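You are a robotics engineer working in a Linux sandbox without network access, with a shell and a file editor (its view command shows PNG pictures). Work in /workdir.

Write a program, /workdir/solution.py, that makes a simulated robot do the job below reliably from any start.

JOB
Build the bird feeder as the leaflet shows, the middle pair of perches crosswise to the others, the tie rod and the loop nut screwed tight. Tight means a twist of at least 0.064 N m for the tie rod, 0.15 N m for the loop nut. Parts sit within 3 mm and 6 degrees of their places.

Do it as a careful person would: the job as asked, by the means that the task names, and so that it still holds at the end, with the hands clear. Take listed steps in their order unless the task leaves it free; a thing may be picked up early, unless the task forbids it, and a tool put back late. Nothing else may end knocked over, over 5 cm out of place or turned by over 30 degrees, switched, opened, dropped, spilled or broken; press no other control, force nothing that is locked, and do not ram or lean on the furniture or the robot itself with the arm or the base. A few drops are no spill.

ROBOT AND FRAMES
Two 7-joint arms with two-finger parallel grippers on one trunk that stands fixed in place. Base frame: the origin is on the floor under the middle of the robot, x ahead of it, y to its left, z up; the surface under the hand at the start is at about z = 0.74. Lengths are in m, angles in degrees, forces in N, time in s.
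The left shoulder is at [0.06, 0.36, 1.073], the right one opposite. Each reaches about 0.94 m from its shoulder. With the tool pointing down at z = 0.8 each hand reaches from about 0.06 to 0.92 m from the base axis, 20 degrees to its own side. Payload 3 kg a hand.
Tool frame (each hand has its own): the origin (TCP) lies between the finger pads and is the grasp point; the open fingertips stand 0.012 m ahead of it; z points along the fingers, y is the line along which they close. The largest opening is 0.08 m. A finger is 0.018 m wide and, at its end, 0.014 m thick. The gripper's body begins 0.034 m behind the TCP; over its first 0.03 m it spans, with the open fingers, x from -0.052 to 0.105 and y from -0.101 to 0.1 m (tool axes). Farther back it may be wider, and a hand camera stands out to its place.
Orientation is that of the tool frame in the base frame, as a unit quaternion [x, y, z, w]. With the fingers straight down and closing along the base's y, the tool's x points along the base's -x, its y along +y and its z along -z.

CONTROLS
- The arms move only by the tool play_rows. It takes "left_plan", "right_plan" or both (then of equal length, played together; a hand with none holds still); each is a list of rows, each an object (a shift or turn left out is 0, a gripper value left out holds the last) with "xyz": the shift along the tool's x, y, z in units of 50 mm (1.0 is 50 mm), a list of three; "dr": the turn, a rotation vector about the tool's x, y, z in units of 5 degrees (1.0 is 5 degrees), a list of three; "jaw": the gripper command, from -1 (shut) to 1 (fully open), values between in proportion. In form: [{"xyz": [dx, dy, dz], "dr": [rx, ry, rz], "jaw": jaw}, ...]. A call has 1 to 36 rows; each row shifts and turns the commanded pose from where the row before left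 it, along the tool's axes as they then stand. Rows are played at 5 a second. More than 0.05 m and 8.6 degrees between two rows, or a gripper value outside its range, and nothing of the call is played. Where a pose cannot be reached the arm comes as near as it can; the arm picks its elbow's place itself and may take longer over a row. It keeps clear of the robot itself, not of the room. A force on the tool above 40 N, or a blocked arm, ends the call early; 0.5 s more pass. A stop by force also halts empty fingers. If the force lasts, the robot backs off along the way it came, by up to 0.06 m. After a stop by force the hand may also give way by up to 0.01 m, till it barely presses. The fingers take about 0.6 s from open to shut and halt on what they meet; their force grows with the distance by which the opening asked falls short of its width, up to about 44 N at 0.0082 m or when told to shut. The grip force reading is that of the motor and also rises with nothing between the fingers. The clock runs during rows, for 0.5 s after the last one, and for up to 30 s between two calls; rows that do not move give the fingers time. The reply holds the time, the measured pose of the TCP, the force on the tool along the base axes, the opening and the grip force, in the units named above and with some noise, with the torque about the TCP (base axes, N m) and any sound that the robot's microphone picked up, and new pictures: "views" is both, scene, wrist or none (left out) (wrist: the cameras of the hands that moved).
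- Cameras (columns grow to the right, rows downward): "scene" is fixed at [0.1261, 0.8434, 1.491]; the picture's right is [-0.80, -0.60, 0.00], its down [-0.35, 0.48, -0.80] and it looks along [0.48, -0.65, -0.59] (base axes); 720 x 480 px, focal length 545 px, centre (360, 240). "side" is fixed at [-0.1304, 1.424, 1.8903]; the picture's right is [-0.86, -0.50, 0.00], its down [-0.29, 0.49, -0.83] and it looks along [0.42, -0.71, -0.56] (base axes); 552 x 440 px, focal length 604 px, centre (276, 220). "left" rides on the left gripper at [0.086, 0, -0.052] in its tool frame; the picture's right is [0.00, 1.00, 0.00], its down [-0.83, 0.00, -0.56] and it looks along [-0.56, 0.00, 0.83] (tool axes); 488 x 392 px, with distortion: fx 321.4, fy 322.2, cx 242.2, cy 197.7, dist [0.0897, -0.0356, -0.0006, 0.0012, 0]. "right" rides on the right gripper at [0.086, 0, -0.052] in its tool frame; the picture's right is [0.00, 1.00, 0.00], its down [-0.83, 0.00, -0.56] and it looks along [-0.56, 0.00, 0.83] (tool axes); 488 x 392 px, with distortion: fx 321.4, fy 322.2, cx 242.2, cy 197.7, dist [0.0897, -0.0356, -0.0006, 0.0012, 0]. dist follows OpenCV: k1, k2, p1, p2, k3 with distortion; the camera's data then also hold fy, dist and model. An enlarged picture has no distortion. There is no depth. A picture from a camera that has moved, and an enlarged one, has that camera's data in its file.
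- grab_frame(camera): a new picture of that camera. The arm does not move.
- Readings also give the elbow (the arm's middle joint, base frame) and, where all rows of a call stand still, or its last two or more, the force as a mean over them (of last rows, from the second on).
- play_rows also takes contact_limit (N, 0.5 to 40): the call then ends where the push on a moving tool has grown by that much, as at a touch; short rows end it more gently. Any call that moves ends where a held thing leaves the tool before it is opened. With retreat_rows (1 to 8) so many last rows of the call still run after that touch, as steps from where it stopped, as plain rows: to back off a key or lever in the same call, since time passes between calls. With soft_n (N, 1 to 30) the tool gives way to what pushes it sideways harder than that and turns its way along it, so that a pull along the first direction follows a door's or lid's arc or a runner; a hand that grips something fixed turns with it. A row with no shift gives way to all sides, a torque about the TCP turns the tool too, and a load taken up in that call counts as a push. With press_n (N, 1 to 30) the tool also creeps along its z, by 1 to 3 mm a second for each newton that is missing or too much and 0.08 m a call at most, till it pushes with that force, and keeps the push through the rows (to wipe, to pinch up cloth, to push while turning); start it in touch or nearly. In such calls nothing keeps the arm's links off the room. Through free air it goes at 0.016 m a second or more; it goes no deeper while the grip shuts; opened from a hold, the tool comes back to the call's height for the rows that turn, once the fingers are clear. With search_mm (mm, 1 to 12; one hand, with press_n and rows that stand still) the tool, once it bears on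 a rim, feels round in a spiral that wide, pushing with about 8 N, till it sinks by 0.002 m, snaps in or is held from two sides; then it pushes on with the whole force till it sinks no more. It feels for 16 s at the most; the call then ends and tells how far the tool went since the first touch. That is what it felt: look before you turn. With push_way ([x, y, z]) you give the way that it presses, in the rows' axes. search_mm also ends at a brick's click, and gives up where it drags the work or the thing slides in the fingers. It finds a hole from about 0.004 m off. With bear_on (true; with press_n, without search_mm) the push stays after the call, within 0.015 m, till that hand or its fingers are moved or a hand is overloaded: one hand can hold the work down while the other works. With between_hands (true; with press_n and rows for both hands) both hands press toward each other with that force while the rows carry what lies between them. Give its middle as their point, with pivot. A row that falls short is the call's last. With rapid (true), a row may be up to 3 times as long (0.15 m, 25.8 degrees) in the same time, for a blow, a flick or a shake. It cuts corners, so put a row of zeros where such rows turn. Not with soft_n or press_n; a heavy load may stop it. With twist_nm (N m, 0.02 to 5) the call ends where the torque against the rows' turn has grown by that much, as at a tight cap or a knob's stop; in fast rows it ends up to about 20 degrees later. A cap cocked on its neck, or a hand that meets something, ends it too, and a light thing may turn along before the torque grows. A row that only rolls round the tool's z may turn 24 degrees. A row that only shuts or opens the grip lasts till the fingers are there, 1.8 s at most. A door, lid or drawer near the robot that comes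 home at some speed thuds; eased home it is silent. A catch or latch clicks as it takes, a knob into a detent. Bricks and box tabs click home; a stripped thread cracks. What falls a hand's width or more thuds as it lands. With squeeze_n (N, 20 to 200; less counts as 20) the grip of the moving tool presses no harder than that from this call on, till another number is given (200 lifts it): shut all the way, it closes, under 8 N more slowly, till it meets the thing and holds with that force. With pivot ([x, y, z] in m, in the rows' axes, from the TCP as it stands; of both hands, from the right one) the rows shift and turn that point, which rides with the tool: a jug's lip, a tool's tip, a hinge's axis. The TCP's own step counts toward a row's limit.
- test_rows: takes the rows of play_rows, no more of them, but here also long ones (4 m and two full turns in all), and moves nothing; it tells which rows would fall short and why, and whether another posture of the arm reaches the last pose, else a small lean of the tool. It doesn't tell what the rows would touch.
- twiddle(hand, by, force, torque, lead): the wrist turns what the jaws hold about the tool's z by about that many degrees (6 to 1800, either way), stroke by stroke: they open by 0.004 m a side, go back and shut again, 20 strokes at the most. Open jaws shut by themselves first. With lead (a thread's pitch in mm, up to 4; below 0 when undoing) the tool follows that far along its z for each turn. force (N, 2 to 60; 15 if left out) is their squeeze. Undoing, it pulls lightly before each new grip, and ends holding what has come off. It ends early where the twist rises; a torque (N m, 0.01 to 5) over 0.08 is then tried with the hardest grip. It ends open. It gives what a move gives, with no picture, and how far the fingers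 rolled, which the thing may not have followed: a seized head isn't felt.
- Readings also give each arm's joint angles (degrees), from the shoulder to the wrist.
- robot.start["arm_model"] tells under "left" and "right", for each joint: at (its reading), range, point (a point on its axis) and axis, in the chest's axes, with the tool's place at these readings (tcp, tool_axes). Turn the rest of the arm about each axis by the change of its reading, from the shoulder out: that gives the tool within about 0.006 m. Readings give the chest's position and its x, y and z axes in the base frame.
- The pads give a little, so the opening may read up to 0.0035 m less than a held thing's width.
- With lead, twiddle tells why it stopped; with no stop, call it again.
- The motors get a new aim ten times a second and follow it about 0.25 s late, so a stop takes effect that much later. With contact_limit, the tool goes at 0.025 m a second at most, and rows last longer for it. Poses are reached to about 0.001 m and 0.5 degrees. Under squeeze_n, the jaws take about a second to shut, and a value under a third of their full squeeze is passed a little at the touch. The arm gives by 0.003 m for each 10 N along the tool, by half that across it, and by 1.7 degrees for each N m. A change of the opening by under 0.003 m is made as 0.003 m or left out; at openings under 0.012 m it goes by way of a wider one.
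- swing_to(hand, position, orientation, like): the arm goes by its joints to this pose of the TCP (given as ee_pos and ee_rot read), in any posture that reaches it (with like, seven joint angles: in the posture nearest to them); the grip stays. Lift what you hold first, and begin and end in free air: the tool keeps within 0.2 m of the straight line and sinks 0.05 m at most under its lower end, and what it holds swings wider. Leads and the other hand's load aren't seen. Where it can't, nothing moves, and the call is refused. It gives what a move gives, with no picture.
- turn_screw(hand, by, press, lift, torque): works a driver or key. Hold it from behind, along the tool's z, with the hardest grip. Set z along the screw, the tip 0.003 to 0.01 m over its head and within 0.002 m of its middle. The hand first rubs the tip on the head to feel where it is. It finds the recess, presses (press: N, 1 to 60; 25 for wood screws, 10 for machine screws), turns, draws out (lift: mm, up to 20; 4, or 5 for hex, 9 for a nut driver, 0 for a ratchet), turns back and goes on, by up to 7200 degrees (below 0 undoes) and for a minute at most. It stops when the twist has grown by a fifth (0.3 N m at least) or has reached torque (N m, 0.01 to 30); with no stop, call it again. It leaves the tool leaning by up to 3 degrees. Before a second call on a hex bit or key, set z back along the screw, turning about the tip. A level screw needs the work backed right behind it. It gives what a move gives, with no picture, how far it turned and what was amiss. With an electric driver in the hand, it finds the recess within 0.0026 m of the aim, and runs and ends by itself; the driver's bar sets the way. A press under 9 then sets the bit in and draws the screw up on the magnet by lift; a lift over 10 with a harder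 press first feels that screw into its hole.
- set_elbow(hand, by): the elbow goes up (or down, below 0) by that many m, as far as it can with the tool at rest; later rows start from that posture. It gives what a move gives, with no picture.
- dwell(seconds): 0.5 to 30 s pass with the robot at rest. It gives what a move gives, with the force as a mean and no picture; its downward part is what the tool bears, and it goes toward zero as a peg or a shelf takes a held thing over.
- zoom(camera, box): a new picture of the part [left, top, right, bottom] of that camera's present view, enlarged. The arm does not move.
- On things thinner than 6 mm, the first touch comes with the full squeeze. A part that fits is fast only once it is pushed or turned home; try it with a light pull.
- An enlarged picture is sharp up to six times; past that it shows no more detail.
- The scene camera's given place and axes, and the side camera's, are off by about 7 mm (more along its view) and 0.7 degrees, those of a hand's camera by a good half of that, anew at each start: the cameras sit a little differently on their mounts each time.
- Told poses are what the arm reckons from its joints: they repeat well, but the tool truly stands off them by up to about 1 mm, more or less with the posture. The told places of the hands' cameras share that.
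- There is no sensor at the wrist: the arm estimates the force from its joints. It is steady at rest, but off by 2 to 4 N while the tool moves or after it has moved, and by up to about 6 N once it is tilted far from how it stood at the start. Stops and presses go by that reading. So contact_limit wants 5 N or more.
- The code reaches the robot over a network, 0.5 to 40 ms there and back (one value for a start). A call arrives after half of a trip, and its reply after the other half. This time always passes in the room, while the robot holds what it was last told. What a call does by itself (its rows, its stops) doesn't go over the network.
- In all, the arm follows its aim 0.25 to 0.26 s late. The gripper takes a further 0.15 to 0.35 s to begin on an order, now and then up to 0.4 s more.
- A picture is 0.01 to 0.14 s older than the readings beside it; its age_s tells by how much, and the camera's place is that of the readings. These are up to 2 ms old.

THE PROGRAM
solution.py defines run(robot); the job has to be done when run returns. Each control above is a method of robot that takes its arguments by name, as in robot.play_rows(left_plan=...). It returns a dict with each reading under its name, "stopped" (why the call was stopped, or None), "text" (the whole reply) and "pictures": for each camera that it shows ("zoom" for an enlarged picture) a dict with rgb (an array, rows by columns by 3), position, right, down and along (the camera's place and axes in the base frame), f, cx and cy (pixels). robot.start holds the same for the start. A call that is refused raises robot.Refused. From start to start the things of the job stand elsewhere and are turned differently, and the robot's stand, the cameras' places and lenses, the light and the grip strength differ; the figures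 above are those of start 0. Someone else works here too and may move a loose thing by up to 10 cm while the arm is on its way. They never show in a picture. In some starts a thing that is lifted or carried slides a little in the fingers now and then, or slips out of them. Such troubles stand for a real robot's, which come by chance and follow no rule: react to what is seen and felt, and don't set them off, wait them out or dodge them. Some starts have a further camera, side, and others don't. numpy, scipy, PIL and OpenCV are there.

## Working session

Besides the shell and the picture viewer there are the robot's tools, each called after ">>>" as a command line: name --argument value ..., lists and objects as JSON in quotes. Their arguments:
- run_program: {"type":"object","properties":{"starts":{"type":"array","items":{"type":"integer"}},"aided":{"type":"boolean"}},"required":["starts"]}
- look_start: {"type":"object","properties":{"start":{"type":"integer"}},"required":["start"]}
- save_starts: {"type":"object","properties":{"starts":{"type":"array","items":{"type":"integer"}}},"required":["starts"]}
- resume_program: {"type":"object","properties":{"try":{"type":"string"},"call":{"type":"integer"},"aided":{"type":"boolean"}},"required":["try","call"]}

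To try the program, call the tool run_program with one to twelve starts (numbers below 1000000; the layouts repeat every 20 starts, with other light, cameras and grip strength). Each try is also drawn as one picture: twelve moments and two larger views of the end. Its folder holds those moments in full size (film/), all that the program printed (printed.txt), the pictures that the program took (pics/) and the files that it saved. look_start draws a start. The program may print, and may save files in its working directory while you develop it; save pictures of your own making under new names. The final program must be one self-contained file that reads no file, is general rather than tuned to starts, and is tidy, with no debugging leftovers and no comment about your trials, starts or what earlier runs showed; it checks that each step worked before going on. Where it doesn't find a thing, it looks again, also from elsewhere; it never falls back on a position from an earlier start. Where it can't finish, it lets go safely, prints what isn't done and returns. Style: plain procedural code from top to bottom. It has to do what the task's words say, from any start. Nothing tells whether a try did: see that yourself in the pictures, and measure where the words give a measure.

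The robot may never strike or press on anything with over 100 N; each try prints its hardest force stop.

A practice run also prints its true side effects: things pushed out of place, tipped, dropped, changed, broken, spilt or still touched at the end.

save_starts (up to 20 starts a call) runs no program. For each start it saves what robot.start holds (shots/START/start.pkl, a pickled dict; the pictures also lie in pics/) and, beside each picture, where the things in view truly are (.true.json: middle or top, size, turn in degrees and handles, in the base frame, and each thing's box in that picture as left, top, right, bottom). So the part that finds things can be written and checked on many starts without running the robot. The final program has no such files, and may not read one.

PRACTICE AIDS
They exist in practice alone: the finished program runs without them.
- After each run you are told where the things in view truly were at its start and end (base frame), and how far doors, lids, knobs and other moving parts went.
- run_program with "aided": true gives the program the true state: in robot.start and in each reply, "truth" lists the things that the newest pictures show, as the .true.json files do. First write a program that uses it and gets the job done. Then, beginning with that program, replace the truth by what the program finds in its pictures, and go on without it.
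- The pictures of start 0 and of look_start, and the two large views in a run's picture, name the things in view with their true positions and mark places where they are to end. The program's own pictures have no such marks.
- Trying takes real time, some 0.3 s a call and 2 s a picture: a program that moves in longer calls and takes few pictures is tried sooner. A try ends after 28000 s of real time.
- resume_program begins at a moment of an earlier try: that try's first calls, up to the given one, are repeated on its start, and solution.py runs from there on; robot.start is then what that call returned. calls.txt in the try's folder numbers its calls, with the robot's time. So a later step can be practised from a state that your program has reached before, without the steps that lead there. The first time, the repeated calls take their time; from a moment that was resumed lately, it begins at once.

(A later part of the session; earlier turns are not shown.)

```bash
cd /workdir && cat src/10_geometry.py src/20_shapes.py src/30_parts.py src/40_hand.py
```

```text
"""Builds the bird feeder: finds the parts with the hand cameras, plans each grasp, fits and checks each part."""
import cv2
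import numpy as np
from scipy.sparse.csgraph import dijkstra
from scipy.spatial import Delaunay, cKDTree
from scipy.spatial.transform import Rotation

MM = 0.001
UP = np.array([0.0, 0.0, 1.0])
HANDS = ("left", "right")
STATE = {}


# ---------------------------------------------------------------- poses (4 x 4 matrices)

def pose(position=(0, 0, 0), rotation=None):
    matrix = np.eye(4)
    matrix[:3, 3] = position
    if rotation is not None:
        matrix[:3, :3] = rotation
    return matrix


def turn(axis, degrees):
    return pose(rotation=Rotation.from_euler(axis, degrees, degrees=True).as_matrix())


def shift(x=0.0, y=0.0, z=0.0):
    return pose((x, y, z))


def inverse(matrix):
    return pose(-matrix[:3, :3].T @ matrix[:3, 3], matrix[:3, :3].T)


def apply(matrix, points):
    return np.asarray(points) @ matrix[:3, :3].T + matrix[:3, 3]


def twist(vector):
    """The pose given by a shift and a rotation vector."""
    return pose(vector[:3], Rotation.from_rotvec(vector[3:]).as_matrix())


def rotation_vector(rotation):
    return Rotation.from_matrix(rotation).as_rotvec()


def difference(a, b):
    """Distance and angle (degrees) between two poses."""
    return (np.linalg.norm(a[:3, 3] - b[:3, 3]),
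            np.degrees(np.linalg.norm(rotation_vector(a[:3, :3].T @ b[:3, :3]))))


def between(a, b, share):
    rotation = a[:3, :3] @ Rotation.from_rotvec(share * rotation_vector(a[:3, :3].T @ b[:3, :3])).as_matrix()
    return pose(a[:3, 3] + share * (b[:3, 3] - a[:3, 3]), rotation)


def heading(matrix):
    return np.degrees(np.arctan2(matrix[1, 0], matrix[0, 0]))


def lean_of(matrix):
    return np.degrees(np.arccos(np.clip(matrix[2, 2], -1, 1)))


def unit(vectors):
    return vectors / np.maximum(np.linalg.norm(vectors, axis=-1, keepdims=True), 1e-12)


def tool(yaw, tilt=0.0):
    """A tool that points down, leaning back by tilt from the way yaw, with its camera on the low side."""
    return turn("z", yaw) @ turn("y", 180 - tilt)


# ---------------------------------------------------------------- shapes (sizes in mm)

def loft(sides, profile, place=None, stretch=1.0):
    """A grid of corners: the profile (half width, height) swept round z, square for 4 sides."""
    angles = (np.arange(sides + 1) + 0.5) * 2 * np.pi / sides
    scale = np.sqrt(2) if sides == 4 else 1.0
    grid = np.array([[(r * scale * np.cos(a) * stretch, r * scale * np.sin(a), z) for a in angles]
                     for r, z in profile]) * MM
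    return grid if place is None else apply(place, grid)


def box(x, y, z):
    half = (y[1] - y[0]) / 2
    return loft(4, [(0, z[0]), (half, z[0]), (half, z[1]), (0, z[1])],
                shift(np.mean(x) * MM, np.mean(y) * MM), (x[1] - x[0]) / 2 / half)


def make_shape(grids):
    """Triangles, edges (with the normals of their two faces) and surface points of some lofts."""
    triangles, ends, normals, cloud = [], [], [], []
    for grid in grids:
        a, b, c, d = grid[:-1, :-1], grid[:-1, 1:], grid[1:, 1:], grid[1:, :-1]
        face = unit(np.cross(c - a, d - b))
        triangles += [np.stack(corners, -2).reshape(-1, 3, 3) for corners in ((a, b, c), (a, c, d))]
        rings = slice(None) if np.allclose(grid[0], grid[-1]) else slice(1, None)
        ends += [np.stack([a, d], -2).reshape(-1, 2, 3), np.stack([a, b], -2)[rings].reshape(-1, 2, 3)]
        normals += [np.stack([face, np.roll(face, 1, 1)], -2).reshape(-1, 2, 3),
                    np.stack([face, np.roll(face, 1, 0)], -2)[rings].reshape(-1, 2, 3)]
        for p, q, r, s in zip(*(corner.reshape(-1, 3) for corner in (a, b, c, d))):
            u = np.linspace(0, 1, 2 + int(max(np.linalg.norm(q - p), np.linalg.norm(r - s)) / 0.004))[:, None, None]
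            v = np.linspace(0, 1, 2 + int(np.linalg.norm(s - p) / 0.004))[None, :, None]
            cloud.append(((p + u * (q - p)) * (1 - v) + (s + u * (r - s)) * v).reshape(-1, 3))
    triangles, ends, normals, cloud = map(np.concatenate, (triangles, ends, normals, cloud))
    area = np.linalg.norm(np.cross(triangles[:, 1] - triangles[:, 0], triangles[:, 2] - triangles[:, 0]), axis=1)
    corners = np.concatenate([grid.reshape(-1, 3) for grid in grids])
    middle = (corners.min(0) + corners.max(0)) / 2
    cloud = cloud[np.unique(np.round(cloud / 0.004), axis=0, return_index=True)[1]]
    return {"triangles": triangles[area > 1e-10], "ends": ends, "normals": normals, "corners": corners,
            "crease": np.sum(normals[:, 0] * normals[:, 1], 1) < 0.85, "cloud": cloud, "middle": middle,
            "radius": np.linalg.norm(corners - middle, axis=1).max()}


# ---------------------------------------------------------------- the parts (sizes in mm, z up as they are built in)

TABLE = 0.74
ROD_TOP = 0.300     # heights over the table in the finished feeder
ROD_FOOT = 0.012


def socket(outer, inner, bottom, top, chamfer):
    return [(inner, bottom), (outer, bottom), (outer, top), (inner + chamfer, top), (inner, top - chamfer),
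            (inner, bottom)]


LEANING = turn("y", 28)
WIRE = [(12.5 + 2.8 * np.cos(a), 2.8 * np.sin(a)) for a in np.linspace(0, 2 * np.pi, 13)]
SHAPES = {kind: make_shape(lofts) for kind, lofts in {
    "dish": [loft(48, [(0, 0), (70, 0), (79, 14), (77, 14), (69, 3), (30, 3)]),
             loft(4, [(29, 3), (29, 15), (25, 15), (25, 19.2), (24.2, 20), (5.4, 20), (4.4, 19), (4.4, 10), (0, 10)])],
    "rod": [loft(16, [(0, 0), (4, 0), (4, 8), (6, 8), (6, 272), (4, 272), (4, 288), (0, 288)])],
    "cone": [loft(32, [(6.5, 0), (20, 0), (20, 3), (10, 17), (10, 28), (6.5, 28), (6.5, 0)])],
    "block": [loft(4, [(26.4, 0), (29, 0), (29, 38), (26.4, 38), (25.6, 37.2), (25.6, 33), (22, 33), (22, 5),
                       (25.6, 5), (25.6, 0.8), (26.4, 0)])]
             + [loft(4, socket(9, 4.4, 0, 12, 1), shift(side * 38 * MM)) for side in (1, -1)],
    "perch": [loft(4, [(0, -11), (4, -11), (4, 0), (6.5, 0), (6.5, 10), (0, 10)]),
              loft(16, [(3.8, 6.5), (3.8, 46.2), (4.7, 47), (4.7, 51), (3.5, 52.3), (0, 52.3)],
                   shift(z=5 * MM) @ turn("y", 90))],
    "tube": [loft(4, [(22, 0), (24.2, 0), (25, 0.8), (25, 49.2), (24.2, 50), (22, 50), (22, 0)])],
    "roof": [loft(4, [(0, 5), (55, 5), (55, 7), (11, 26), (0, 26)]), loft(4, socket(29, 25.6, 0, 5, 0.01)),
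             loft(24, [(10.5, 26), (10.5, 40), (6.3, 40), (6.3, 26)])],
    "nut": [loft(24, [(0, 12), (4, 12), (4, 0.8), (4.8, 0), (11, 0), (11, 16), (8, 18.5), (0, 18.5)]),
            loft(24, WIRE, shift(z=30.5 * MM) @ turn("x", 90))],
    "rack": [box((-22, 248), (-20, 40), (0, 22)), loft(4, [(15, 22), (15, 60), (7, 60), (7, 30)])]
            + [loft(4, [(6, 22.1), (5, 22.1), (5, 12)], shift((48 + 36 * k) * MM)) for k in range(6)],
    "leaflet": [apply(LEANING, box((0, 2), (-210, 210), (5, 302)))],
}.items()}
NUMBERS = {"dish": 1, "rod": 1, "cone": 1, "block": 3, "perch": 6, "tube": 3, "roof": 1, "nut": 1}
COLOURS = {"dish": "green", "block": "green", "cone": "gold", "perch": "gold", "nut": "gold", "roof": "orange",
           "tube": "pale", "rod": "pale"}


def quarters(count):
    return [turn("z", 360 * k / count) for k in range(count)]


# The turns that leave a part as it was.
SYMMETRIES = {"dish": quarters(4), "rod": quarters(12), "cone": quarters(24), "block": quarters(2),
              "perch": quarters(1), "roof": quarters(4), "nut": quarters(2),
              "tube": quarters(4) + [shift(z=0.05) @ turn("x", 180) @ q for q in quarters(4)]}


def rests(kind, *turns):
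    return [shift(z=TABLE - apply(way, SHAPES[kind]["corners"])[:, 2].min()) @ way for way in turns]


# The ways in which a part can lie on the table; the first is the right way up.
RESTS = {"dish": rests("dish", np.eye(4)),
         "rod": rests("rod", turn("y", 90)),
         "cone": rests("cone", np.eye(4), turn("y", 180), turn("y", 112)),
         "block": rests("block", np.eye(4), turn("x", 180), turn("x", 90)),
         "perch": rests("perch", turn("y", 13), turn("x", 180), turn("y", 2) @ turn("x", 90),
                        turn("y", 2) @ turn("x", -90)),
         "tube": rests("tube", np.eye(4), turn("x", 90)),
         "roof": rests("roof", np.eye(4), turn("x", 143)),
         "nut": rests("nut", np.eye(4), turn("x", 105))}


def grip(place, width, spare=14):
    """The tool's pose in a part's frame, the part's width between the pads, and the opening that clears it."""
    return {"pose": place, "width": width * MM, "opening": min(width + spare, 79) * MM}


def pinch(point, frame, width, backs, tilts=range(-180, 180, 15)):
    """Grips from all round one line of closing (the frame's y), with the pads drawn back from it by backs."""
    return [grip(shift(*np.multiply(point, MM)) @ frame @ tool(yaw, tilt) @ shift(z=-back * MM), width)
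            for yaw in (0, 180) for tilt in tilts for back in backs]


# Grips with which a part can be built in: the tie rod then passes beside the hand.
FITTING = {
    "rod": [grip(shift(z=260 * MM) @ tool(0), 12, 24)],
    "cone": [grip(shift(7 * MM, 0, 32.5 * MM) @ tool(0, -65), 20, 16)],
    "block": [grip(turn("z", yaw) @ shift(-26 * MM, 0, 28 * MM) @ tool(0, 37), 58) for yaw in (0, 90)],
    "perch": [grip(shift(6.5 * MM, 0, 14.5 * MM) @ tool(180, 21), 13, 9)],
    "tube": [grip(shift(-22 * MM, 0, 37 * MM) @ tool(0, 40), 50)],
    "roof": [grip(shift(z=39.5 * MM) @ tool(yaw), 21, 16) for yaw in (0, 45)],
    "nut": [grip(shift(z=32 * MM) @ tool(0), 5.6, 14)],
}
# Grips that only serve to move a part or to hand it over.
CARRYING = {
    "dish": [grip(shift(z=18 * MM) @ tool(0), 50, 24)],
    "rod": [g for z in (144, 110) for g in pinch((0, 0, z), np.eye(4), 12, (4, 8), (-90, -60, 60, 90))],
    "cone": pinch((0, 0, 23), np.eye(4), 20, (3, 8)) + pinch((0, 0, 2), np.eye(4), 40, (2, 7)),
    "block": [g for x in (-15, 0, 15) for g in pinch((x, 0, 19), np.eye(4), 58, (10,), range(0, 360, 30))]
             + pinch((0, 0, 25), turn("z", 90), 58, (4,), range(-60, 61, 30)),
    "perch": pinch((0, 0, 5), np.eye(4), 13, (8,)) + pinch((34, 0, 5), np.eye(4), 8, (7.5,))
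             + pinch((34, 0, 5), turn("x", 90), 8, (7.5,)),
    "tube": [g for x in (0, 14) for g in pinch((x, 0, 25), np.eye(4), 50, (20,), range(-90, 91, 15))],
    "roof": pinch((0, 0, 33), np.eye(4), 21, (2, 7)) + pinch((0, 0, 2.5), np.eye(4), 58, (10,)),
    "nut": [g for yaw in (0, 90) for g in pinch((0, 0, 8), turn("z", yaw), 22, (3, 6))],
}


# ---------------------------------------------------------------- the hand's own shape (tool frame)

CAMERA = shift(0.086, 0, -0.052) @ turn("y", -34) @ turn("z", 90)


def block_of(x, y, z, frame=np.eye(4)):
    """A box as the pose of its middle and its half sizes."""
    limits = np.array([x, y, z]) * MM
    return frame @ shift(*limits.mean(1)), np.ptp(limits, axis=1) / 2


def hand_boxes(opening):
    """The boxes that hold the hand; the first two are the finger pads."""
    half = opening / 2 / MM
    pads = [block_of((-7.5, 7.5), (side * half, side * (half + 14)), (-14, 11)) for side in (1, -1)]
    fingers = [block_of((-10.5, 10.5), (side * half, side * (half + 26)), (-34, -14)) for side in (1, -1)]
    return pads + fingers + [block_of((-21, 21), (-101, 101), (-100, -34)),
                             block_of((-52, -20), (-20, 20), (-80, -45)),
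                             block_of((20, 80), (-8, 8), (-100, -62)),
                             block_of((-44, 44), (-44, 44), (-150, -100)),
                             block_of((0, 85), (-85, 85), (-152, -112)),
                             block_of((-13, 13), (-12.5, 12.5), (-27, -4), CAMERA)]


def box_triangles(boxes):
    return np.concatenate([apply(place, UNIT_BOX * half) for place, half in boxes])


def box_points(boxes):
    """Points on the faces of some boxes."""
    points = []
    for place, half in boxes:
        grid = np.stack(np.meshgrid(*(np.linspace(-1, 1, 2 + int(size / 0.004)) for size in half)), -1).reshape(-1, 3)
        points.append(apply(place, grid[np.abs(grid).max(1) == 1] * half))
    return np.concatenate(points)


def part_box(kind, place):
    corners = SHAPES[kind]["corners"]
    return place @ shift(*SHAPES[kind]["middle"]), np.ptp(corners, axis=0) / 2


UNIT_BOX = make_shape([box((-1, 1), (-1, 1), (-1, 1))])["triangles"] / MM
```

```bash
cd /workdir && cat src/42_arms.py src/45_moves.py
```

```text
# ---------------------------------------------------------------- the arms' kinematics and their room to move

FAR = 0.025         # clearances are counted up to this
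RANDOM = np.random.default_rng(0)
BALL = unit(RANDOM.normal(size=(70, 3)))


def set_up_arms(start):
    chest = pose(start["chest position"], Rotation.from_matrix(np.array(start["chest axes"]).T).as_matrix())
    for hand in HANDS:
        model = start["arm_model"][hand]
        limits = np.radians(model["range"]) + np.radians([5, -5])
        limits[5, 0] = max(limits[5, 0], 0.0)
        STATE["arm", hand] = {
            "at": np.radians(model["at"]), "limits": limits, "points": apply(chest, model["point"]),
            "axes": unit(np.array(model["axis"]) @ chest[:3, :3].T),
            "tool": chest @ pose(model["tcp"], Rotation.from_matrix(np.array(model["tool_axes"]).T).as_matrix())}


def chain(hand, postures):
    """For each posture the tool's pose, and each joint's axis and a point on it."""
    arm = STATE["arm", hand]
    frames = np.tile(np.eye(4), (len(postures), 1, 1))
    axes, points = np.zeros((2, len(postures), 7, 3))
    for k, (axis, point) in enumerate(zip(arm["axes"], arm["points"])):
        axes[:, k], points[:, k] = frames[:, :3, :3] @ axis, frames[:, :3, :3] @ point + frames[:, :3, 3]
        angle, cross = (postures[:, k] - arm["at"][k])[:, None, None], np.cross(np.eye(3), axis)
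        step = np.tile(np.eye(4), (len(postures), 1, 1))
        step[:, :3, :3] += np.sin(angle) * cross + (1 - np.cos(angle)) * (cross @ cross)
        step[:, :3, 3] = point - step[:, :3, :3] @ point
        frames = frames @ step
    return frames @ arm["tool"], axes, points


def strain(hand, postures):
    """How near each joint is to the ends of its range, from -1 to 1."""
    limits = STATE["arm", hand]["limits"]
    return (postures - limits.mean(1)) / (np.ptp(limits, axis=1) / 2)


def awkwardness(hand, postures):
    relative = strain(hand, postures)
    return np.sum(relative ** 6, -1) + 0.6 * relative[..., 2] ** 2 + 0.6 * relative[..., 0] ** 2


def solve(hand, targets, seeds, easing=0):
    """Postures near the seeds that reach the targets, eased away from the joints' ends, and which of them do."""
    postures, limits = np.array(seeds), STATE["arm", hand]["limits"]
    for count in range(easing + 14):
        tools, axes, points = chain(hand, postures)
        error = np.hstack([targets[:, :3, 3] - tools[:, :3, 3],
                           0.3 * rotation_vector(targets[:, :3, :3] @ tools[:, :3, :3].transpose(0, 2, 1))])
        reached = np.abs(error).max(1) < 2e-4
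        if count >= easing and reached.all():
            break
        motion = np.concatenate([np.cross(axes, tools[:, None, :3, 3] - points), 0.3 * axes], 2)
        relative = strain(hand, postures)
        pull = -(0.5 * relative ** 5 + [0.1, 0, 0.1, 0, 0.03, 0, 0] * relative) * (count < easing)
        free = motion * np.where(np.abs(relative) > 0.999, 0.1, 1.0)[..., None]
        wanted = error - np.einsum("nji,nj->ni", motion, pull)
        step = pull + (free @ np.linalg.solve(motion.transpose(0, 2, 1) @ free + 1e-4 * np.eye(6), wanted[..., None]))[..., 0]
        step *= np.minimum(1, 0.5 / np.maximum(np.abs(step).max(1, keepdims=True), 1e-9))
        postures = np.clip(postures + step, *limits.T)
    return postures, reached


def arm_balls(hand, postures):
    """The middles and radii of balls that hold the arm's links."""
    tools, axes, points = chain(hand, postures)
    wrist, across, flange = points[:, 4], axes[:, 5], -tools[:, :3, 2]
    forearm = axes[:, 4] * np.sign(np.sum(axes[:, 4] * (points[:, 3] - wrist), 1, keepdims=True))
    middles = [(points[:, 1] + points[:, 2]) / 2, points[:, 2], points[:, 3], points[:, 6] + 0.06 * flange,
               points[:, 6] + 0.12 * flange, wrist + 0.06 * across, wrist - 0.06 * across,
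               wrist + 0.11 * forearm + 0.05 * across, wrist + 0.11 * forearm - 0.05 * across,
               *(wrist + length * forearm for length in (0, 0.2, 0.28, 0.36))]
    return np.stack(middles, 1), np.array([0.08, 0.08, 0.08, 0.05, 0.05] + [0.06] * 5 + [0.07] * 3)


def cloud_of(things):
    return np.concatenate([np.zeros((1, 3))] + [apply(t["pose"], SHAPES[t["kind"]]["cloud"]) for t in things])


def arm_cloud(hand, posture, opening):
    middles, radii = arm_balls(hand, posture[None])
    return np.concatenate([(middles[0, :, None] + radii[:, None, None] * BALL).reshape(-1, 3),
                           apply(chain(hand, posture[None])[0][0], box_points(hand_boxes(opening)))])


def surroundings(*without, extra=None):
    """A search tree of the points on all the things but these and the held ones."""
    things = [t for t in STATE["things"] if not t.get("hand") and not any(t is other for other in without)]
    return cKDTree(cloud_of(things) if extra is None else np.concatenate([cloud_of(things), extra]))


def hand_room(tools, boxes, tree, floor=None):
    """For each pose of the tool, how far its boxes stay from the table, the wall and the tree's points."""
    room = np.full(len(tools), FAR)
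    for place, half in boxes:
        frames = tools @ place
        extent = np.abs(frames[:, :3, :3]) @ half
        room = np.minimum.reduce([room, frames[:, 2, 3] - extent[:, 2] - (floor or STATE["floor"]),
                                  STATE["wall"] - frames[:, 0, 3] - extent[:, 0]])
    for place, half in boxes:
        frames, reach = tools @ place, np.linalg.norm(half) + FAR
        near = (room > 0) & np.isfinite(tree.query(frames[:, :3, 3], distance_upper_bound=reach)[0])
        for k in np.flatnonzero(near):
            points = tree.data[tree.query_ball_point(frames[k, :3, 3], reach + 1e-6, return_sorted=False)]
            outside = np.maximum(np.abs((points - frames[k, :3, 3]) @ frames[k, :3, :3]) - half, 0)
            room[k] = min(room[k], np.sqrt(np.einsum("ij,ij->i", outside, outside).min()))
    return room


def arm_room(hand, postures, tree):
    """For each posture, how far the arm's links stay from the table, the wall, the trunk and the tree's points."""
    middles, radii = arm_balls(hand, postures)
    trunk = np.linalg.norm(np.maximum(np.abs(middles[..., :2]) - (0.11, 0.17), 0), axis=-1)
    nearest = tree.query(middles, distance_upper_bound=radii.max() + FAR)[0]
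    room = np.minimum.reduce([nearest, trunk, middles[..., 2] - min(STATE["floor"], 0.95), STATE["wall"] - middles[..., 0]]) - radii
    return np.minimum(room.min(1), FAR)


def reach_paths(hand, paths, tree):
    """For each path of tool poses the arm's best first posture for going along it, and a cost (inf: no way)."""
    paths = np.array(paths)
    arm = STATE["arm", hand]
    seeds = np.radians([(0, 0, 0, 110, 0, 80, -45), (0, 0, 0, 110, 0, 80, 70), (0, 0, 0, 110, 0, 80, -160),
                        (0, 10, 50, 110, -70, 80, -45), (0, 10, -50, 110, 70, 80, -45),
                        (0, 10, 40, 110, 90, 70, -120), (0, 10, -40, 110, -90, 70, 30)])
    targets = np.repeat(paths, len(seeds), axis=0)
    postures = np.tile(seeds, (len(paths), 1))
    wrist = targets[:, -1, :3, 3] - 0.2 * targets[:, -1, :3, 2] - arm["points"][0]
    postures[:, 0] = arm["axes"][0, 2] * np.arctan2(wrist[:, 1], wrist[:, 0]) - 0.7 * postures[:, 2]
    costs = np.where(np.linalg.norm(wrist, axis=1) < 0.82, 0.0, np.inf)
    for k in reversed(range(paths.shape[1])):
        live = np.flatnonzero(np.isfinite(costs))
        if len(live):
            postures[live], reached = solve(hand, targets[live, k], postures[live], 26 * (k == paths.shape[1] - 1))
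            room = arm_room(hand, postures[live], tree)
            cost = awkwardness(hand, postures[live]) + (1 - room / FAR)
            costs[live] = np.maximum(costs[live], np.where(reached & (room > 0), cost, np.inf))
    best = np.arange(len(paths)) * len(seeds) + costs.reshape(len(paths), -1).argmin(1)
    return postures[best], costs[best]


def workable(hand, paths, boxes, tree, margin=0.003, most=60):
    """The paths along which the hand keeps a margin and the arm can go, as (cost, number, first posture)."""
    paths = np.array(paths)
    room = np.full(len(paths), FAR)
    for k in reversed(range(paths.shape[1])):
        live = room >= margin
        room[live] = np.minimum(room[live], hand_room(paths[live, k], boxes, tree))
    numbers = np.flatnonzero(room >= margin)
    if len(numbers) > most:
        numbers = numbers[np.linspace(0, len(numbers) - 1, most).astype(int)]
    if not len(numbers):
        return []
    postures, costs = reach_paths(hand, paths[numbers], tree)
    costs += 0.004 / (room[numbers] + 0.001)
    return [(costs[k], numbers[k], postures[k]) for k in np.argsort(costs) if np.isfinite(costs[k])]


def swing_is_clear(hand, first, last, boxes, tree):
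    """Whether the straight way by the joints keeps clear, or at least as clear as its ends are."""
    shares = np.linspace(0, 1, 6 + int(np.abs(last - first).max() / 0.035))
    postures = first + shares[:, None] * (last - first)
    tools = chain(hand, postures)[0]
    line = tools[0, :3, 3] + shares[:, None] * (tools[-1, :3, 3] - tools[0, :3, 3])
    if (np.linalg.norm(tools[:, :3, 3] - line, axis=1).max() > 0.17
            or tools[:, 2, 3].min() < tools[[0, -1], 2, 3].min() - 0.04):
        return False
    gone = np.cumsum(np.r_[0, np.linalg.norm(np.diff(tools[:, :3, 3], axis=0), axis=1)])
    for measure, wanted in ((lambda: arm_room(hand, postures, tree), 0.01), (lambda: hand_room(tools, boxes, tree), 0.02)):
        room = measure()
        least = np.minimum(room[0] + 0.15 * gone, room[-1] + 0.15 * (gone[-1] - gone)) - 0.001
        if np.any(room < np.minimum(least, wanted)):
            return False
    return True


def find_route(hand, first, last, boxes, tree):
    """The postures of a clear route of few swings from one posture to another, or None."""
    if swing_is_clear(hand, first, last, boxes, tree):
        return [last]
    nodes, verdicts = [first, last], {(0, 1): False}
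    for count in (0, 10, 24):
        ends = np.array([first, last, (first + last) / 2])
        tools = chain(hand, ends)[0]
        home = unit((STATE["arm", hand]["points"][0] - tools[:, :3, 3]) * (1, 1, 0))
        picks = [(k, rise * UP + back * home[k]) for k in range(3)
                 for rise, back in ((0.08, 0), (0.2, 0), (0.33, 0), (0.1, 0.12), (0.28, 0.12))]
        if count:
            picks = [(k % 3, RANDOM.uniform((-0.2, -0.2, 0), (0.1, 0.2, 0.4))) for k in range(count)]
        postures, reached = solve(hand, np.array([shift(*offset) @ tools[k] for k, offset in picks]),
                                  [ends[k] for k, _ in picks], 5)
        if count:
            postures, reached = np.vstack([postures, STATE["home", hand]]), np.append(reached, True)
        reached &= (arm_room(hand, postures, tree) > 0.01) & (hand_room(chain(hand, postures)[0], boxes, tree) > 0.015)
        nodes += list(postures[reached])
        lengths = np.abs(np.array(nodes)[:, None] - np.array(nodes)).max(2) + 0.8
        for _ in range(60):
            for pair, clear in verdicts.items():
                if not clear:
                    lengths[pair] = lengths[pair[::-1]] = 0
            before = dijkstra(lengths, indices=1, return_predecessors=True)[1]
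            if before[0] < 0:
                break
            route = [0]
            while route[-1] != 1:
                route.append(before[route[-1]])
            for a, b in zip(route, route[1:]):
                pair = (min(a, b), max(a, b))
                if pair not in verdicts:
                    verdicts[pair] = swing_is_clear(hand, nodes[a], nodes[b], boxes, tree)
                if not verdicts[pair]:
                    break
            else:
                return [nodes[k] for k in route[1:]]
    return None


# ---------------------------------------------------------------- moving the robot

class Hitch(Exception):
    """A step didn't work; the step is tried again from a new look."""


def other(hand):
    return HANDS[hand == "left"]


def tool_pose(hand):
    return pose(STATE["now"][hand + "_ee_pos"], Rotation.from_quat(STATE["now"][hand + "_ee_rot"]).as_matrix())


def posture(hand):
    return np.radians(STATE["now"][hand + "_joint angles"])


def gap(hand):
    return STATE["now"][hand + "_finger_gap"]


def held_by(hand):
    return next((thing for thing in STATE["things"] if thing.get("hand") == hand), None)


def note(reply):
    """Keeps a reply's readings, and the places of the things in the hands."""
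    STATE["now"] = reply
    for thing in filter(None, map(held_by, HANDS)):
        thing["pose"] = tool_pose(thing["hand"]) @ thing["hold"]
    return reply


def play(robot, hand, rows, **options):
    try:
        return note(robot.play_rows(**{hand + "_plan": rows}, **options))
    except robot.Refused as refusal:
        raise Hitch(f"a move was refused: {refusal}")


def check_grip(hand):
    """Raises a hitch if the thing that the hand held has left it."""
    thing = held_by(hand)
    if thing and gap(hand) < max(0.5 * thing["width"] - 0.001, thing["width"] - 0.012):
        forget(thing)
        STATE["dropped"] = thing
        raise Hitch(f"the {thing['kind']} has slipped out of the fingers")


def set_opening(robot, hand, opening):
    if abs(gap(hand) - opening) > 0.002:
        play(robot, hand, [{"jaw": float(opening / 0.04 - 1)}])


def shut(robot, hand, squeeze):
    play(robot, hand, [{"jaw": -1.0}], squeeze_n=squeeze)


def glide(robot, hand, target, pace=0.02, **options):
    """Moves the tool straight to a pose, by pace (m) a row; tells whether it got there."""
    start = tool_pose(hand)
    distance, angle = difference(start, target)
    count = int(max(distance / pace, angle / min(7.0, 500 * pace))) + 1
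    poses = [between(start, target, k / count) for k in range(count + 1)]
    steps = [inverse(a) @ b for a, b in zip(poses, poses[1:])]
    rows = [{"xyz": (step[:3, 3] / 0.05).tolist(), "dr": (np.degrees(rotation_vector(step[:3, :3])) / 5).tolist()}
            for step in steps]
    for first in range(0, count, 36):
        reply = play(robot, hand, rows[first:first + 36], **options)
        check_grip(hand)
        if reply["stopped"]:
            return False
    distance, angle = difference(tool_pose(hand), target)
    return distance < 0.004 and angle < 2.5


def feel_to(robot, hand, target, pace=0.004, limit=9.0):
    """Glides slowly, and stops at a touch."""
    return glide(robot, hand, target, pace, contact_limit=limit)


def swing_there(robot, hand, goal):
    thing = held_by(hand)
    boxes = hand_boxes(gap(hand)) + ([part_box(thing["kind"], thing["hold"])] if thing else [])
    extra = [arm_cloud(other(hand), posture(other(hand)), gap(other(hand))), cloud_of(filter(None, [held_by(other(hand))]))]
    route = find_route(hand, posture(hand), goal, boxes, surroundings(extra=np.concatenate(extra)))
    if route is None:
        raise Hitch(f"the {hand} arm finds no clear way")
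    for stop in route:
        target = chain(hand, stop[None])[0][0]
        try:
            reply = note(robot.swing_to(hand=hand, position=target[:3, 3].tolist(), like=np.degrees(stop).tolist(),
                                        orientation=Rotation.from_matrix(target[:3, :3]).as_quat().tolist()))
        except robot.Refused as refusal:
            raise Hitch(f"a swing was refused: {refusal}")
        check_grip(hand)
        if difference(tool_pose(hand), target)[0] > 0.01:
            raise Hitch(f"a swing fell short: {reply['stopped']}")


def park(robot, hand):
    if np.abs(posture(hand) - STATE["home", hand]).max() > 0.1:
        swing_there(robot, hand, STATE["home", hand])


def travel(robot, hand, goal):
    """Takes an arm to a posture, with the other arm parked."""
    park(robot, other(hand))
    swing_there(robot, hand, goal)


def detour(hand, goal):
    """A cost for the way from the present posture."""
    return 0.15 * np.abs(goal - posture(hand)).max()
```

```bash
cd /workdir && cat src/50_edges.py src/55_find.py
```

```text
# ---------------------------------------------------------------- fitting shapes to the edges in a picture

def project(view, points):
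    """Pixels and depths of points of the base frame."""
    local = (np.asarray(points) - view["pose"][:3, 3]) @ view["pose"][:3, :3]
    depth = np.maximum(local[..., 2], 0.005)
    return view["f"] * local[..., :2] / depth[..., None] + view["centre"], depth


def point_at(view, pixel, height):
    """Where the ray through a pixel meets a level plane."""
    ray = view["pose"][:3, :3] @ np.append((np.asarray(pixel) - view["centre"]) / view["f"], 1.0)
    return view["pose"][:3, 3] + ray * (height - view["pose"][2, 3]) / min(ray[2], -0.05)


def inside(view, pixels, margin=0):
    height, width = view["rgb"].shape[:2]
    return np.all((pixels >= margin) & (pixels <= np.array([width, height]) - 1 - margin), axis=-1)


def hidden(view, points, triangles):
    """Which points lie behind one of the triangles."""
    pixels, depth = project(view, points)
    corner, corner_depth = project(view, triangles)
    side, other = corner[:, 1] - corner[:, 0], corner[:, 2] - corner[:, 0]
    area = side[:, 0] * other[:, 1] - side[:, 1] * other[:, 0]
    keep = ((area < -1e-6) & np.all(corner.max(1) >= pixels.min(0), 1) & np.all(corner.min(1) <= pixels.max(0), 1)
            & (corner_depth.min(1) > 0.005))
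    corner, near, side, other, area = corner[keep], 1 / corner_depth[keep], side[keep], other[keep], area[keep]
    x, y = pixels[:, :1] - corner[:, 0, 0], pixels[:, 1:] - corner[:, 0, 1]
    u, v = (x * other[:, 1] - y * other[:, 0]) / area, (y * side[:, 0] - x * side[:, 1]) / area
    nearness = near[:, 0] + u * (near[:, 1] - near[:, 0]) + v * (near[:, 2] - near[:, 0])
    return np.any((u >= 0) & (v >= 0) & (u + v <= 1) & (nearness * (depth[:, None] - 0.0008) > 1), axis=1)


def edge_samples(view, shape, place, screens=None, count=350):
    """Points along the edges of a shape that the view shows, and the edges' directions, in the shape's frame."""
    eye = apply(inverse(place), view["pose"][:3, 3])
    facing = np.sum(shape["normals"] * unit(eye - shape["ends"].mean(1))[:, None], 2)
    outline = facing[:, 0] * facing[:, 1] < 0
    ends = shape["ends"][outline | (shape["crease"] & (facing.min(1) > 0.1))]
    seen = project(view, apply(place, ends))[0]
    length = np.minimum(np.linalg.norm(seen[:, 1] - seen[:, 0], axis=1), 600) + 1e-9
    total = np.cumsum(length)
    along = np.arange(0.5, min(2 * count, total[-1])) / min(2 * count, total[-1]) * total[-1]
    index = np.minimum(np.searchsorted(total, along), len(ends) - 1)
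    direction = ends[index, 1] - ends[index, 0]
    points, direction = ends[index, 1] - direction * ((total[index] - along) / length[index])[:, None], unit(direction)
    keep = inside(view, project(view, apply(place, points))[0], 3)
    if keep.any():
        triangles = apply(place, shape["triangles"])
        if screens is not None:
            triangles = np.concatenate([triangles, screens])
        keep[keep] = ~hidden(view, apply(place, points[keep]), triangles)
    return points[keep], direction[keep]


def edge_normals(view, place, points, directions):
    pixels = project(view, apply(place, points))[0]
    along = unit(project(view, apply(place, points + directions * 1e-4))[0] - pixels)
    return pixels, along[:, ::-1] * [1, -1]


def edge_strength(view, pixels, normals):
    """How clearly (0 to 1) the picture has an edge with these normals at these pixels."""
    if "slopes" not in view:
        image = cv2.GaussianBlur(np.sqrt(view["rgb"].astype(np.float32) + 10) * 22, (0, 0), 1.0)
        slopes = [cv2.Sobel(image, cv2.CV_32F, *order, ksize=3) / 8 for order in ((1, 0), (0, 1))]
        view["slopes"] = slopes
        view["grain"] = max(0.25, float(np.median(np.linalg.norm(slopes[0], axis=2))))
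    x, y = pixels[..., 0].astype(np.float32), pixels[..., 1].astype(np.float32)
    dx, dy = (cv2.remap(slope, x, y, cv2.INTER_LINEAR) for slope in view["slopes"])
    nx, ny = normals[:, 0, None, None], normals[:, 1, None, None]
    across = np.linalg.norm(dx * nx + dy * ny, axis=-1) - 0.7 * np.linalg.norm(dx * ny - dy * nx, axis=-1)
    across = np.maximum(across - view["grain"], 0)
    return across / (across + 3 * view["grain"] + 1.5)


def match_edges(view, pixels, normals, reach):
    """For each point the offset along its normal to the likeliest edge within reach, and that edge's strength."""
    steps = np.arange(-int(2 * reach) - 4, int(2 * reach) + 5) * 0.5
    strength = edge_strength(view, pixels[:, None] + normals[:, None] * steps[:, None], normals)
    before, here, after = strength[:, :-2], strength[:, 1:-1], strength[:, 2:]
    merit = here * ((here > before) & (here >= after)) * np.exp(-(steps[1:-1] / reach) ** 2)
    best = (np.arange(len(pixels)), merit.argmax(1))
    fine = 0.25 * (after[best] - before[best]) / np.maximum(2 * here[best] - before[best] - after[best], 1e-6)
    return steps[1:-1][best[1]] + np.clip(fine, -0.25, 0.25), here[best] * (merit[best] > 0)


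def best_slide(view, pixels, normals, reach):
    """The shift in the picture, within reach, that lays the points best on edges."""
    pitch = max(1.5, reach / 14)
    steps = np.arange(-round(reach / pitch), round(reach / pitch) + 1) * pitch
    slides = np.stack(np.meshgrid(steps, steps), -1).reshape(-1, 2)
    every = slice(None, None, 1 + len(pixels) // 160)
    score = edge_strength(view, pixels[every, None] + slides, normals[every]).mean(0)
    return slides[np.argmax(score * (1 - 0.15 * np.sum(slides ** 2, 1) / reach ** 2))]


def edge_equations(view, place, points, directions, reach, slide=None):
    """Weighted equations for a shift and a turn (base axes, about the place's origin) that lay edges on edges."""
    pixels, normals = edge_normals(view, place, points, directions)
    if slide is None:
        offset, strength = match_edges(view, pixels, normals, reach)
        weight = strength / (1 + (offset / (0.4 * reach)) ** 2)
    else:
        offset, weight = normals @ slide, np.ones(len(points))
    world = apply(place, points)
    local = (world - view["pose"][:3, 3]) @ view["pose"][:3, :3]
    slope = np.column_stack([normals, -np.sum(normals * local[:, :2], 1) / local[:, 2]]) * view["f"] / local[:, 2:]
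    slope = slope @ view["pose"][:3, :3].T
    scale = np.sqrt(weight * 40 / max(len(points), 150)) / max(0.3 * reach, 0.5)
    return np.hstack([slope, np.cross(world - place[:3, 3], slope)]) * scale[:, None], offset * scale


def fit_edges(views, shape, guess, spread, search, axes=None, screens=None):
    """The pose near the guess whose edges the views show, and the share of the edges that were found.

    spread: how far the guess may be off along (m) and about (degrees) the base's axes, or the given ones.
    search: how far (m) from the guess the edges are looked for.
    """
    basis = np.kron(np.eye(2), np.eye(3) if axes is None else axes) * np.r_[spread[:3], np.radians(spread[3:])]
    amounts, place, found = np.zeros(6), guess, 0.0
    for stage in (None, 5.0, 3.5, 2.5, 1.8):
        samples = [(view, *edge_samples(view, shape, place, screens)) for view in views]
        samples = [sample for sample in samples if len(sample[1]) >= 12]
        if not samples:
            return guess, 0.0
        for _ in range(3 if stage else 1):
            equations = []
            for view, points, directions in samples:
                slide = None
                if stage is None:
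                    reach = search * view["f"] / project(view, apply(place, points))[1].mean()
                    slide = best_slide(view, *edge_normals(view, place, points, directions), max(reach, 2.0))
                equations.append(edge_equations(view, place, points, directions, stage or 4.0, slide))
            matrix, offsets = np.vstack([e[0] for e in equations]) @ basis, np.concatenate([e[1] for e in equations])
            amounts = amounts + np.linalg.solve(matrix.T @ matrix + np.eye(6), matrix.T @ offsets - amounts)
            change = basis @ amounts
            place = pose(guess[:3, 3] + change[:3], twist(change)[:3, :3] @ guess[:3, :3])
    matches = [match_edges(view, *edge_normals(view, place, points, directions), 1.5)
               for view, points, directions in samples]
    found = np.mean(np.concatenate([(np.abs(offset) < 1.2) & (strength > 0.2) for offset, strength in matches]))
    return place, float(found)


# ---------------------------------------------------------------- finding things by their colour and outline

def trend(brightness, tint):
    """The usual tint at each brightness, as a curve."""
    terms = np.vander(brightness / 100, 3, increasing=True)
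    factors = np.array([np.median(tint), 0, 0])
    for _ in range(6):
        weighted = terms.T / (1 + ((tint - terms @ factors) / 4) ** 2)
        factors = np.linalg.solve(weighted @ terms + np.diag([0, 0.002, 0.002]) * weighted[0].sum(), weighted @ tint)
    levels = np.linspace(*np.percentile(brightness, [1, 99]), 12)
    return levels, np.vander(levels / 100, 3, increasing=True) @ factors


def colour_masks(view):
    """The pixels that are greener, more golden, more orange, paler or much darker than the table's wood."""
    if "masks" not in view:
        red, green, blue = cv2.GaussianBlur(view["rgb"].astype(np.float32), (0, 0), 0.7).transpose(2, 0, 1)
        tints, richness = (red - green, green - blue), (green - blue) / (green + 20)
        wood = (tints[0] > 3) & (tints[0] < 1.6 * tints[1]) & (richness > 0.12) & (richness < 0.6)
        key = ("wood", view["hand"])
        if key not in STATE or wood.mean() > 0.45:
            wood &= np.abs(richness / np.percentile(richness[wood], 60) - 1) < 0.35
            STATE[key] = [trend(green[wood][::7], tint[wood][::7]) for tint in tints], np.median(green[wood])
        curves, level = STATE[key]
        redness, yellowness = ((tint - np.interp(green, *curve)) / level for tint, curve in zip(tints, curves))
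        greenish = (redness < -0.1) & (red < 0.87 * green)
        view["masks"] = {"green": greenish, "gold": (yellowness > 0.15) & (yellowness > redness) & ~greenish,
                         "orange": (redness > 0.15) & (redness > yellowness),
                         "pale": (yellowness < -0.09) & ~greenish & (green > 0.55 * level),
                         "dark": (green < 0.35 * level) & ~greenish}
    return view["masks"]


def paint(view, triangles, size=None, origin=0):
    """The pixels that the triangles cover, in the whole picture or in a window of it."""
    canvas = np.zeros(view["rgb"].shape[:2] if size is None else size[::-1], np.uint8)
    pixels, depth = project(view, triangles)
    side, other = pixels[:, 1] - pixels[:, 0], pixels[:, 2] - pixels[:, 0]
    facing = (side[:, 0] * other[:, 1] < side[:, 1] * other[:, 0]) & (depth.min(1) > 0.005)
    for corners in np.clip((pixels[facing] - origin) * 16, -2e5, 2e5).astype(np.int32):
        cv2.fillConvexPoly(canvas, corners, 1, cv2.LINE_8, 4)
    return canvas


def grow(mask, pixels):
    return cv2.dilate(mask.astype(np.uint8), cv2.getStructuringElement(cv2.MORPH_ELLIPSE, (2 * pixels + 1,) * 2))


def middle_of(kind, place):
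    return apply(place, SHAPES[kind]["middle"])


def triangles_of(things):
    return np.concatenate([np.zeros((0, 3, 3))] + [apply(t["pose"], SHAPES[t["kind"]]["triangles"]) for t in things])


def covered(view, things):
    """The pixels taken by the fingers and by these things."""
    return (grow(paint(view, view["screens"]), 9) | grow(paint(view, triangles_of(things)), 3)) > 0


def read_mask(view, mask, points):
    """The mask's values where points show, and whether they show."""
    pixels = project(view, points)[0]
    shown = inside(view, pixels)
    pixels = np.where(shown[..., None], pixels + 0.5, 0).astype(int)
    return mask[pixels[..., 1], pixels[..., 0]] & shown, shown


def share_in_view(view, kind, place, unknown):
    return read_mask(view, ~unknown, apply(place, SHAPES[kind]["cloud"][::3]))[0].mean()


def match_outline(view, kind, place, unknown, reach):
    """Slides a part's outline over its colour by up to reach pixels; gives the best overlap (0 to 1) and pose."""
    masks = colour_masks(view)
    pixels = project(view, apply(place, SHAPES[kind]["corners"]))[0]
    rim = int(np.clip(np.ptp(pixels, axis=0).max() / 14, 2, 8))
    origin = np.floor(np.maximum(pixels.min(0), -300)).astype(int) - rim
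    size = np.ceil(np.minimum(pixels.max(0), 800)).astype(int) + rim + 1 - origin
    if size.min() < 3:
        return 0.0, place
    body = paint(view, apply(place, SHAPES[kind]["triangles"]), size, origin)
    around = grow(body, rim) - grow(body, 1)
    known = ~(unknown | masks["dark"]) if COLOURS[kind] == "green" else ~unknown
    window = np.float32([[1, 0, reach - origin[0]], [0, 1, reach - origin[1]]])
    seen, known = (cv2.warpAffine(image.view(np.uint8), window, tuple(map(int, size + 2 * reach)))
                   for image in (masks[COLOURS[kind]] & known, known))
    within, shown, beside = (cv2.matchTemplate(image, template, cv2.TM_CCORR)
                             for image, template in ((seen, body), (known, body), (seen, around)))
    score = within / (shown + 0.25 * (int(body.sum()) - shown) + 1.5 * beside + 1)
    row, column = np.unravel_index(score.argmax(), score.shape)
    middle = middle_of(kind, place)
    moved = point_at(view, project(view, middle)[0] + (column - reach, row - reach), middle[2])
    return float(score.max()), shift(*(moved - middle)) @ place


def propose(view, kind, pixel, unknown, reach):
    """Likely poses of a part that shows near a pixel, as (overlap, pose): two for each way in which it can lie."""
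    proposals = []
    for rest in RESTS[kind]:
        span = 360 // min(len(SYMMETRIES[kind]), 4) if abs(rest[2, 2]) > 0.999 else 360
        matches = []
        for yaw in range(0, 1 if kind == "cone" and span < 360 else span, 4 if kind == "rod" else 12):
            place = turn("z", yaw) @ rest
            middle = middle_of(kind, place)
            matches.append(match_outline(view, kind, shift(*(point_at(view, pixel, middle[2]) - middle)) @ place,
                                         unknown, reach))
        peaks = [match for k, match in enumerate(matches)
                 if match[0] >= max(matches[k - 1][0], matches[(k + 1) % len(matches)][0])]
        proposals += [match_outline(view, kind, place, unknown, reach // 2 + 1)
                      for _, place in sorted(peaks, key=lambda match: -match[0])[:2]]
    return proposals


def in_rack(kind, point):
    """The pose of a perch in the rack's hole nearest to a point, if there is one near."""
    places = [rack["pose"] @ shift((48 + 36 * k) * MM, 0, 22 * MM) @ turn("z", 90) @ turn("y", 2)
              for rack in things_of("rack") for k in range(6) if kind == "perch"]
    return [place for place in places if np.linalg.norm(middle_of(kind, place) - point) < 0.02]


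def over_table(point):
    return 0.12 < point[0] < STATE["wall"] and abs(point[1]) < 0.8


def fit_on_table(view, kind, guess):
    return fit_edges([view], SHAPES[kind], guess, (0.006, 0.006, 0.001, 0.5, 0.5, 8), 0.004, screens=view["screens"])


def explain_patch(view, colour, pixel, extent, unknown):
    """The part that best explains a coloured patch that is extent pixels long, with its score."""
    length = extent * project(view, point_at(view, pixel, TABLE))[1] / view["f"]
    proposals = []
    for kind in NUMBERS:
        if COLOURS[kind] == colour and 0.8 < length / SHAPES[kind]["radius"] < 8:
            proposals += [(*match, kind) for match in propose(view, kind, pixel, unknown, int(0.4 * extent) + 2)]
            for place in in_rack(kind, point_at(view, pixel, TABLE + 0.027)):
                overlap, place = match_outline(view, kind, place, unknown, 6)
                proposals.append((overlap + 0.2, place, kind))
    best = {"score": 0.0}
    for overlap, place, kind in sorted(proposals, key=lambda proposal: -proposal[0])[:4]:
        if overlap > 0.45 and share_in_view(view, kind, place, unknown) > 0.6:
            place, share = fit_on_table(view, kind, place)
            score = share * (overlap + match_outline(view, kind, place, unknown, 1)[0]) / 2
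            if score > best["score"]:
                best = {"kind": kind, "pose": place, "score": score}
    return best


def update_things(view, colours=("green", "orange", "gold", "pale")):
    """Drops the loose parts that a wide view doesn't show where they were, and adds those it shows anew."""
    masks = colour_masks(view)
    for thing in loose_things():
        kind, depth = thing["kind"], project(view, thing["pose"][:3, 3])[1]
        unknown = covered(view, [t for t in STATE["things"] if t is not thing and t["kind"] != "rack"])
        if share_in_view(view, kind, thing["pose"], unknown) > 0.6:
            overlap, place = match_outline(view, kind, thing["pose"], unknown, int(0.008 * view["f"] / depth))
            place, share = fit_on_table(view, kind, place if overlap > 0.5 else thing["pose"])
            if share * overlap < 0.25 and (share < 0.5 or overlap < 0.15):
                forget(thing)
            elif share * overlap > 0.8 * thing["score"]:
                thing.update(pose=place, score=share * overlap)
    for colour in colours:
        tried = np.zeros_like(masks[colour])
        for _ in range(16):
            unknown = covered(view, [thing for thing in STATE["things"] if thing["kind"] != "rack"])
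            free = cv2.morphologyEx((masks[colour] & ~unknown & ~tried).view(np.uint8), cv2.MORPH_OPEN, np.ones((2, 2)))
            _, labels, stats, centres = cv2.connectedComponentsWithStats(free)
            spots = [point_at(view, centre, TABLE) for centre in np.nan_to_num(centres)]
            areas = [stats[k, 4] * (project(view, spot)[1] / view["f"]) ** 2 * (k > 0 and over_table(spot))
                     for k, spot in enumerate(spots)]
            patch = int(np.argmax(areas))
            if areas[patch] < 0.0002:
                break
            best = explain_patch(view, colour, centres[patch], stats[patch, 2:4].max(), unknown)
            if best["score"] > 0.33 and over_table(best["pose"][:3, 3]):
                STATE["things"].append(best)
            else:
                tried |= labels == patch


def find_leaflet(views):
    """Finds the leaflet as a pale board with wood beyond its lower edge and its sides; the wall is just behind."""
    yaws, spots = range(-32, 33, 4), [(x, y, TABLE) for x in np.arange(0.5, 1.0, 0.012) for y in np.arange(-0.7, 0.7, 0.02)]
    places = np.tile(np.array([turn("z", yaw) for yaw in yaws]), (len(spots), 1, 1))
    places[:, :3, 3] = np.repeat(spots, len(yaws), axis=0)
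    probes = [((0, y, 0.017), (-0.008, y, -0.006)) for y in (-0.18, -0.06, 0.06, 0.18)]
    probes += [((0, 0.195 * side, z), (0, 0.23 * side, z)) for side in (1, -1) for z in (0.025, 0.06)]
    total, count = np.zeros((2, len(probes), len(places)))
    for view in views:
        pale, free = colour_masks(view)["pale"], ~covered(view, [])
        for k, probe in enumerate(probes):
            on, off = (places[:, :3, :3] @ point + places[:, :3, 3] for point in apply(LEANING, probe))
            shown = read_mask(view, free, on)[0] & read_mask(view, free, off)[0]
            total[k] += shown & read_mask(view, pale, on)[0] & ~read_mask(view, pale, off)[0]
            count[k] += shown
    score = np.mean(total / (count + 0.5), axis=0)
    if score.max() > 0.42:
        place = fit_edges(views, SHAPES["leaflet"], places[score.argmax()], (0.01, 0.01, 0.003, 0.1, 1, 3), 0.012)[0]
        STATE["things"].append({"kind": "leaflet", "pose": place, "fixed": True, "score": score.max()})
        STATE["wall"] = place[0, 3] + 0.25


def row_of_holes(view):
    """The best row of six dark or golden spots, spaced as the rack's holes are: its score and its middle's pose."""
    masks, green = colour_masks(view), view["rgb"][..., 1]
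    spots = (masks["gold"] | (green < 0.62 * cv2.medianBlur(green, 15))) & ~covered(view, [])
    pitch = 0.002
    points = np.stack(np.meshgrid(np.arange(0.15, 1.0, pitch), np.arange(-0.8, 0.8, pitch), [TABLE + 0.025],
                                  indexing="ij"), -1)[:, :, 0]
    spot = read_mask(view, spots, points)[0].astype(np.float32)
    bare = read_mask(view, ~(spots | masks["pale"] | masks["green"] | masks["dark"]), points)[0].astype(np.float32)
    spot, bare = cv2.blur(grow(spot, 1).astype(np.float32), (3, 3)), cv2.blur(bare, (3, 3))
    best = (-1.0, None)
    for yaw in range(0, 180, 2):
        way = turn("z", yaw)[:2, 0] * 0.018 / pitch
        score = sum(np.roll(spot if k % 2 else 0.5 * bare, tuple(np.round(-k * way).astype(int)), (0, 1))
                    for k in range(-6, 7)) / 9.5
        if score.max() > best[0]:
            best = (score.max(), shift(*points.reshape(-1, 3)[score.argmax(), :2], TABLE) @ turn("z", yaw))
    return best


def find_rack(views):
    """Finds the rack by its holes and tells its ends apart by its edges; the tie rod stands in one of them."""
    rows = sorted(((*row_of_holes(view), view) for view in views), key=lambda row: -row[0])
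    fits = []
    for _, middle, view in rows[:3]:
        for yaw in (*range(-12, 13, 3), *range(168, 193, 3)):
            place = middle @ turn("z", yaw) @ shift(-0.138)
            for search in (0.045, 0.004):
                place, share = fit_edges([view], SHAPES["rack"], place, (search, search, 0.001, 0.2, 0.2, 3), search,
                                         screens=view["screens"])
            fits.append((place, share * share_in_view(view, "rack", place, covered(view, [])) ** 0.5))
    place, share = max(fits, key=lambda fit: fit[1])
    if share > 0.42:
        STATE["things"].append({"kind": "rack", "pose": place, "fixed": True, "score": share})
        STATE["things"].append({"kind": "rod", "pose": place @ shift(z=0.004), "standing": True, "score": share})


def things_of(kind):
    return [thing for thing in STATE["things"] if thing["kind"] == kind]


def loose_things():
    return [thing for thing in STATE["things"] if not any(map(thing.get, ("fixed", "standing", "built")))]


def forget(thing):
    STATE["things"] = [other for other in STATE["things"] if other is not thing]
```

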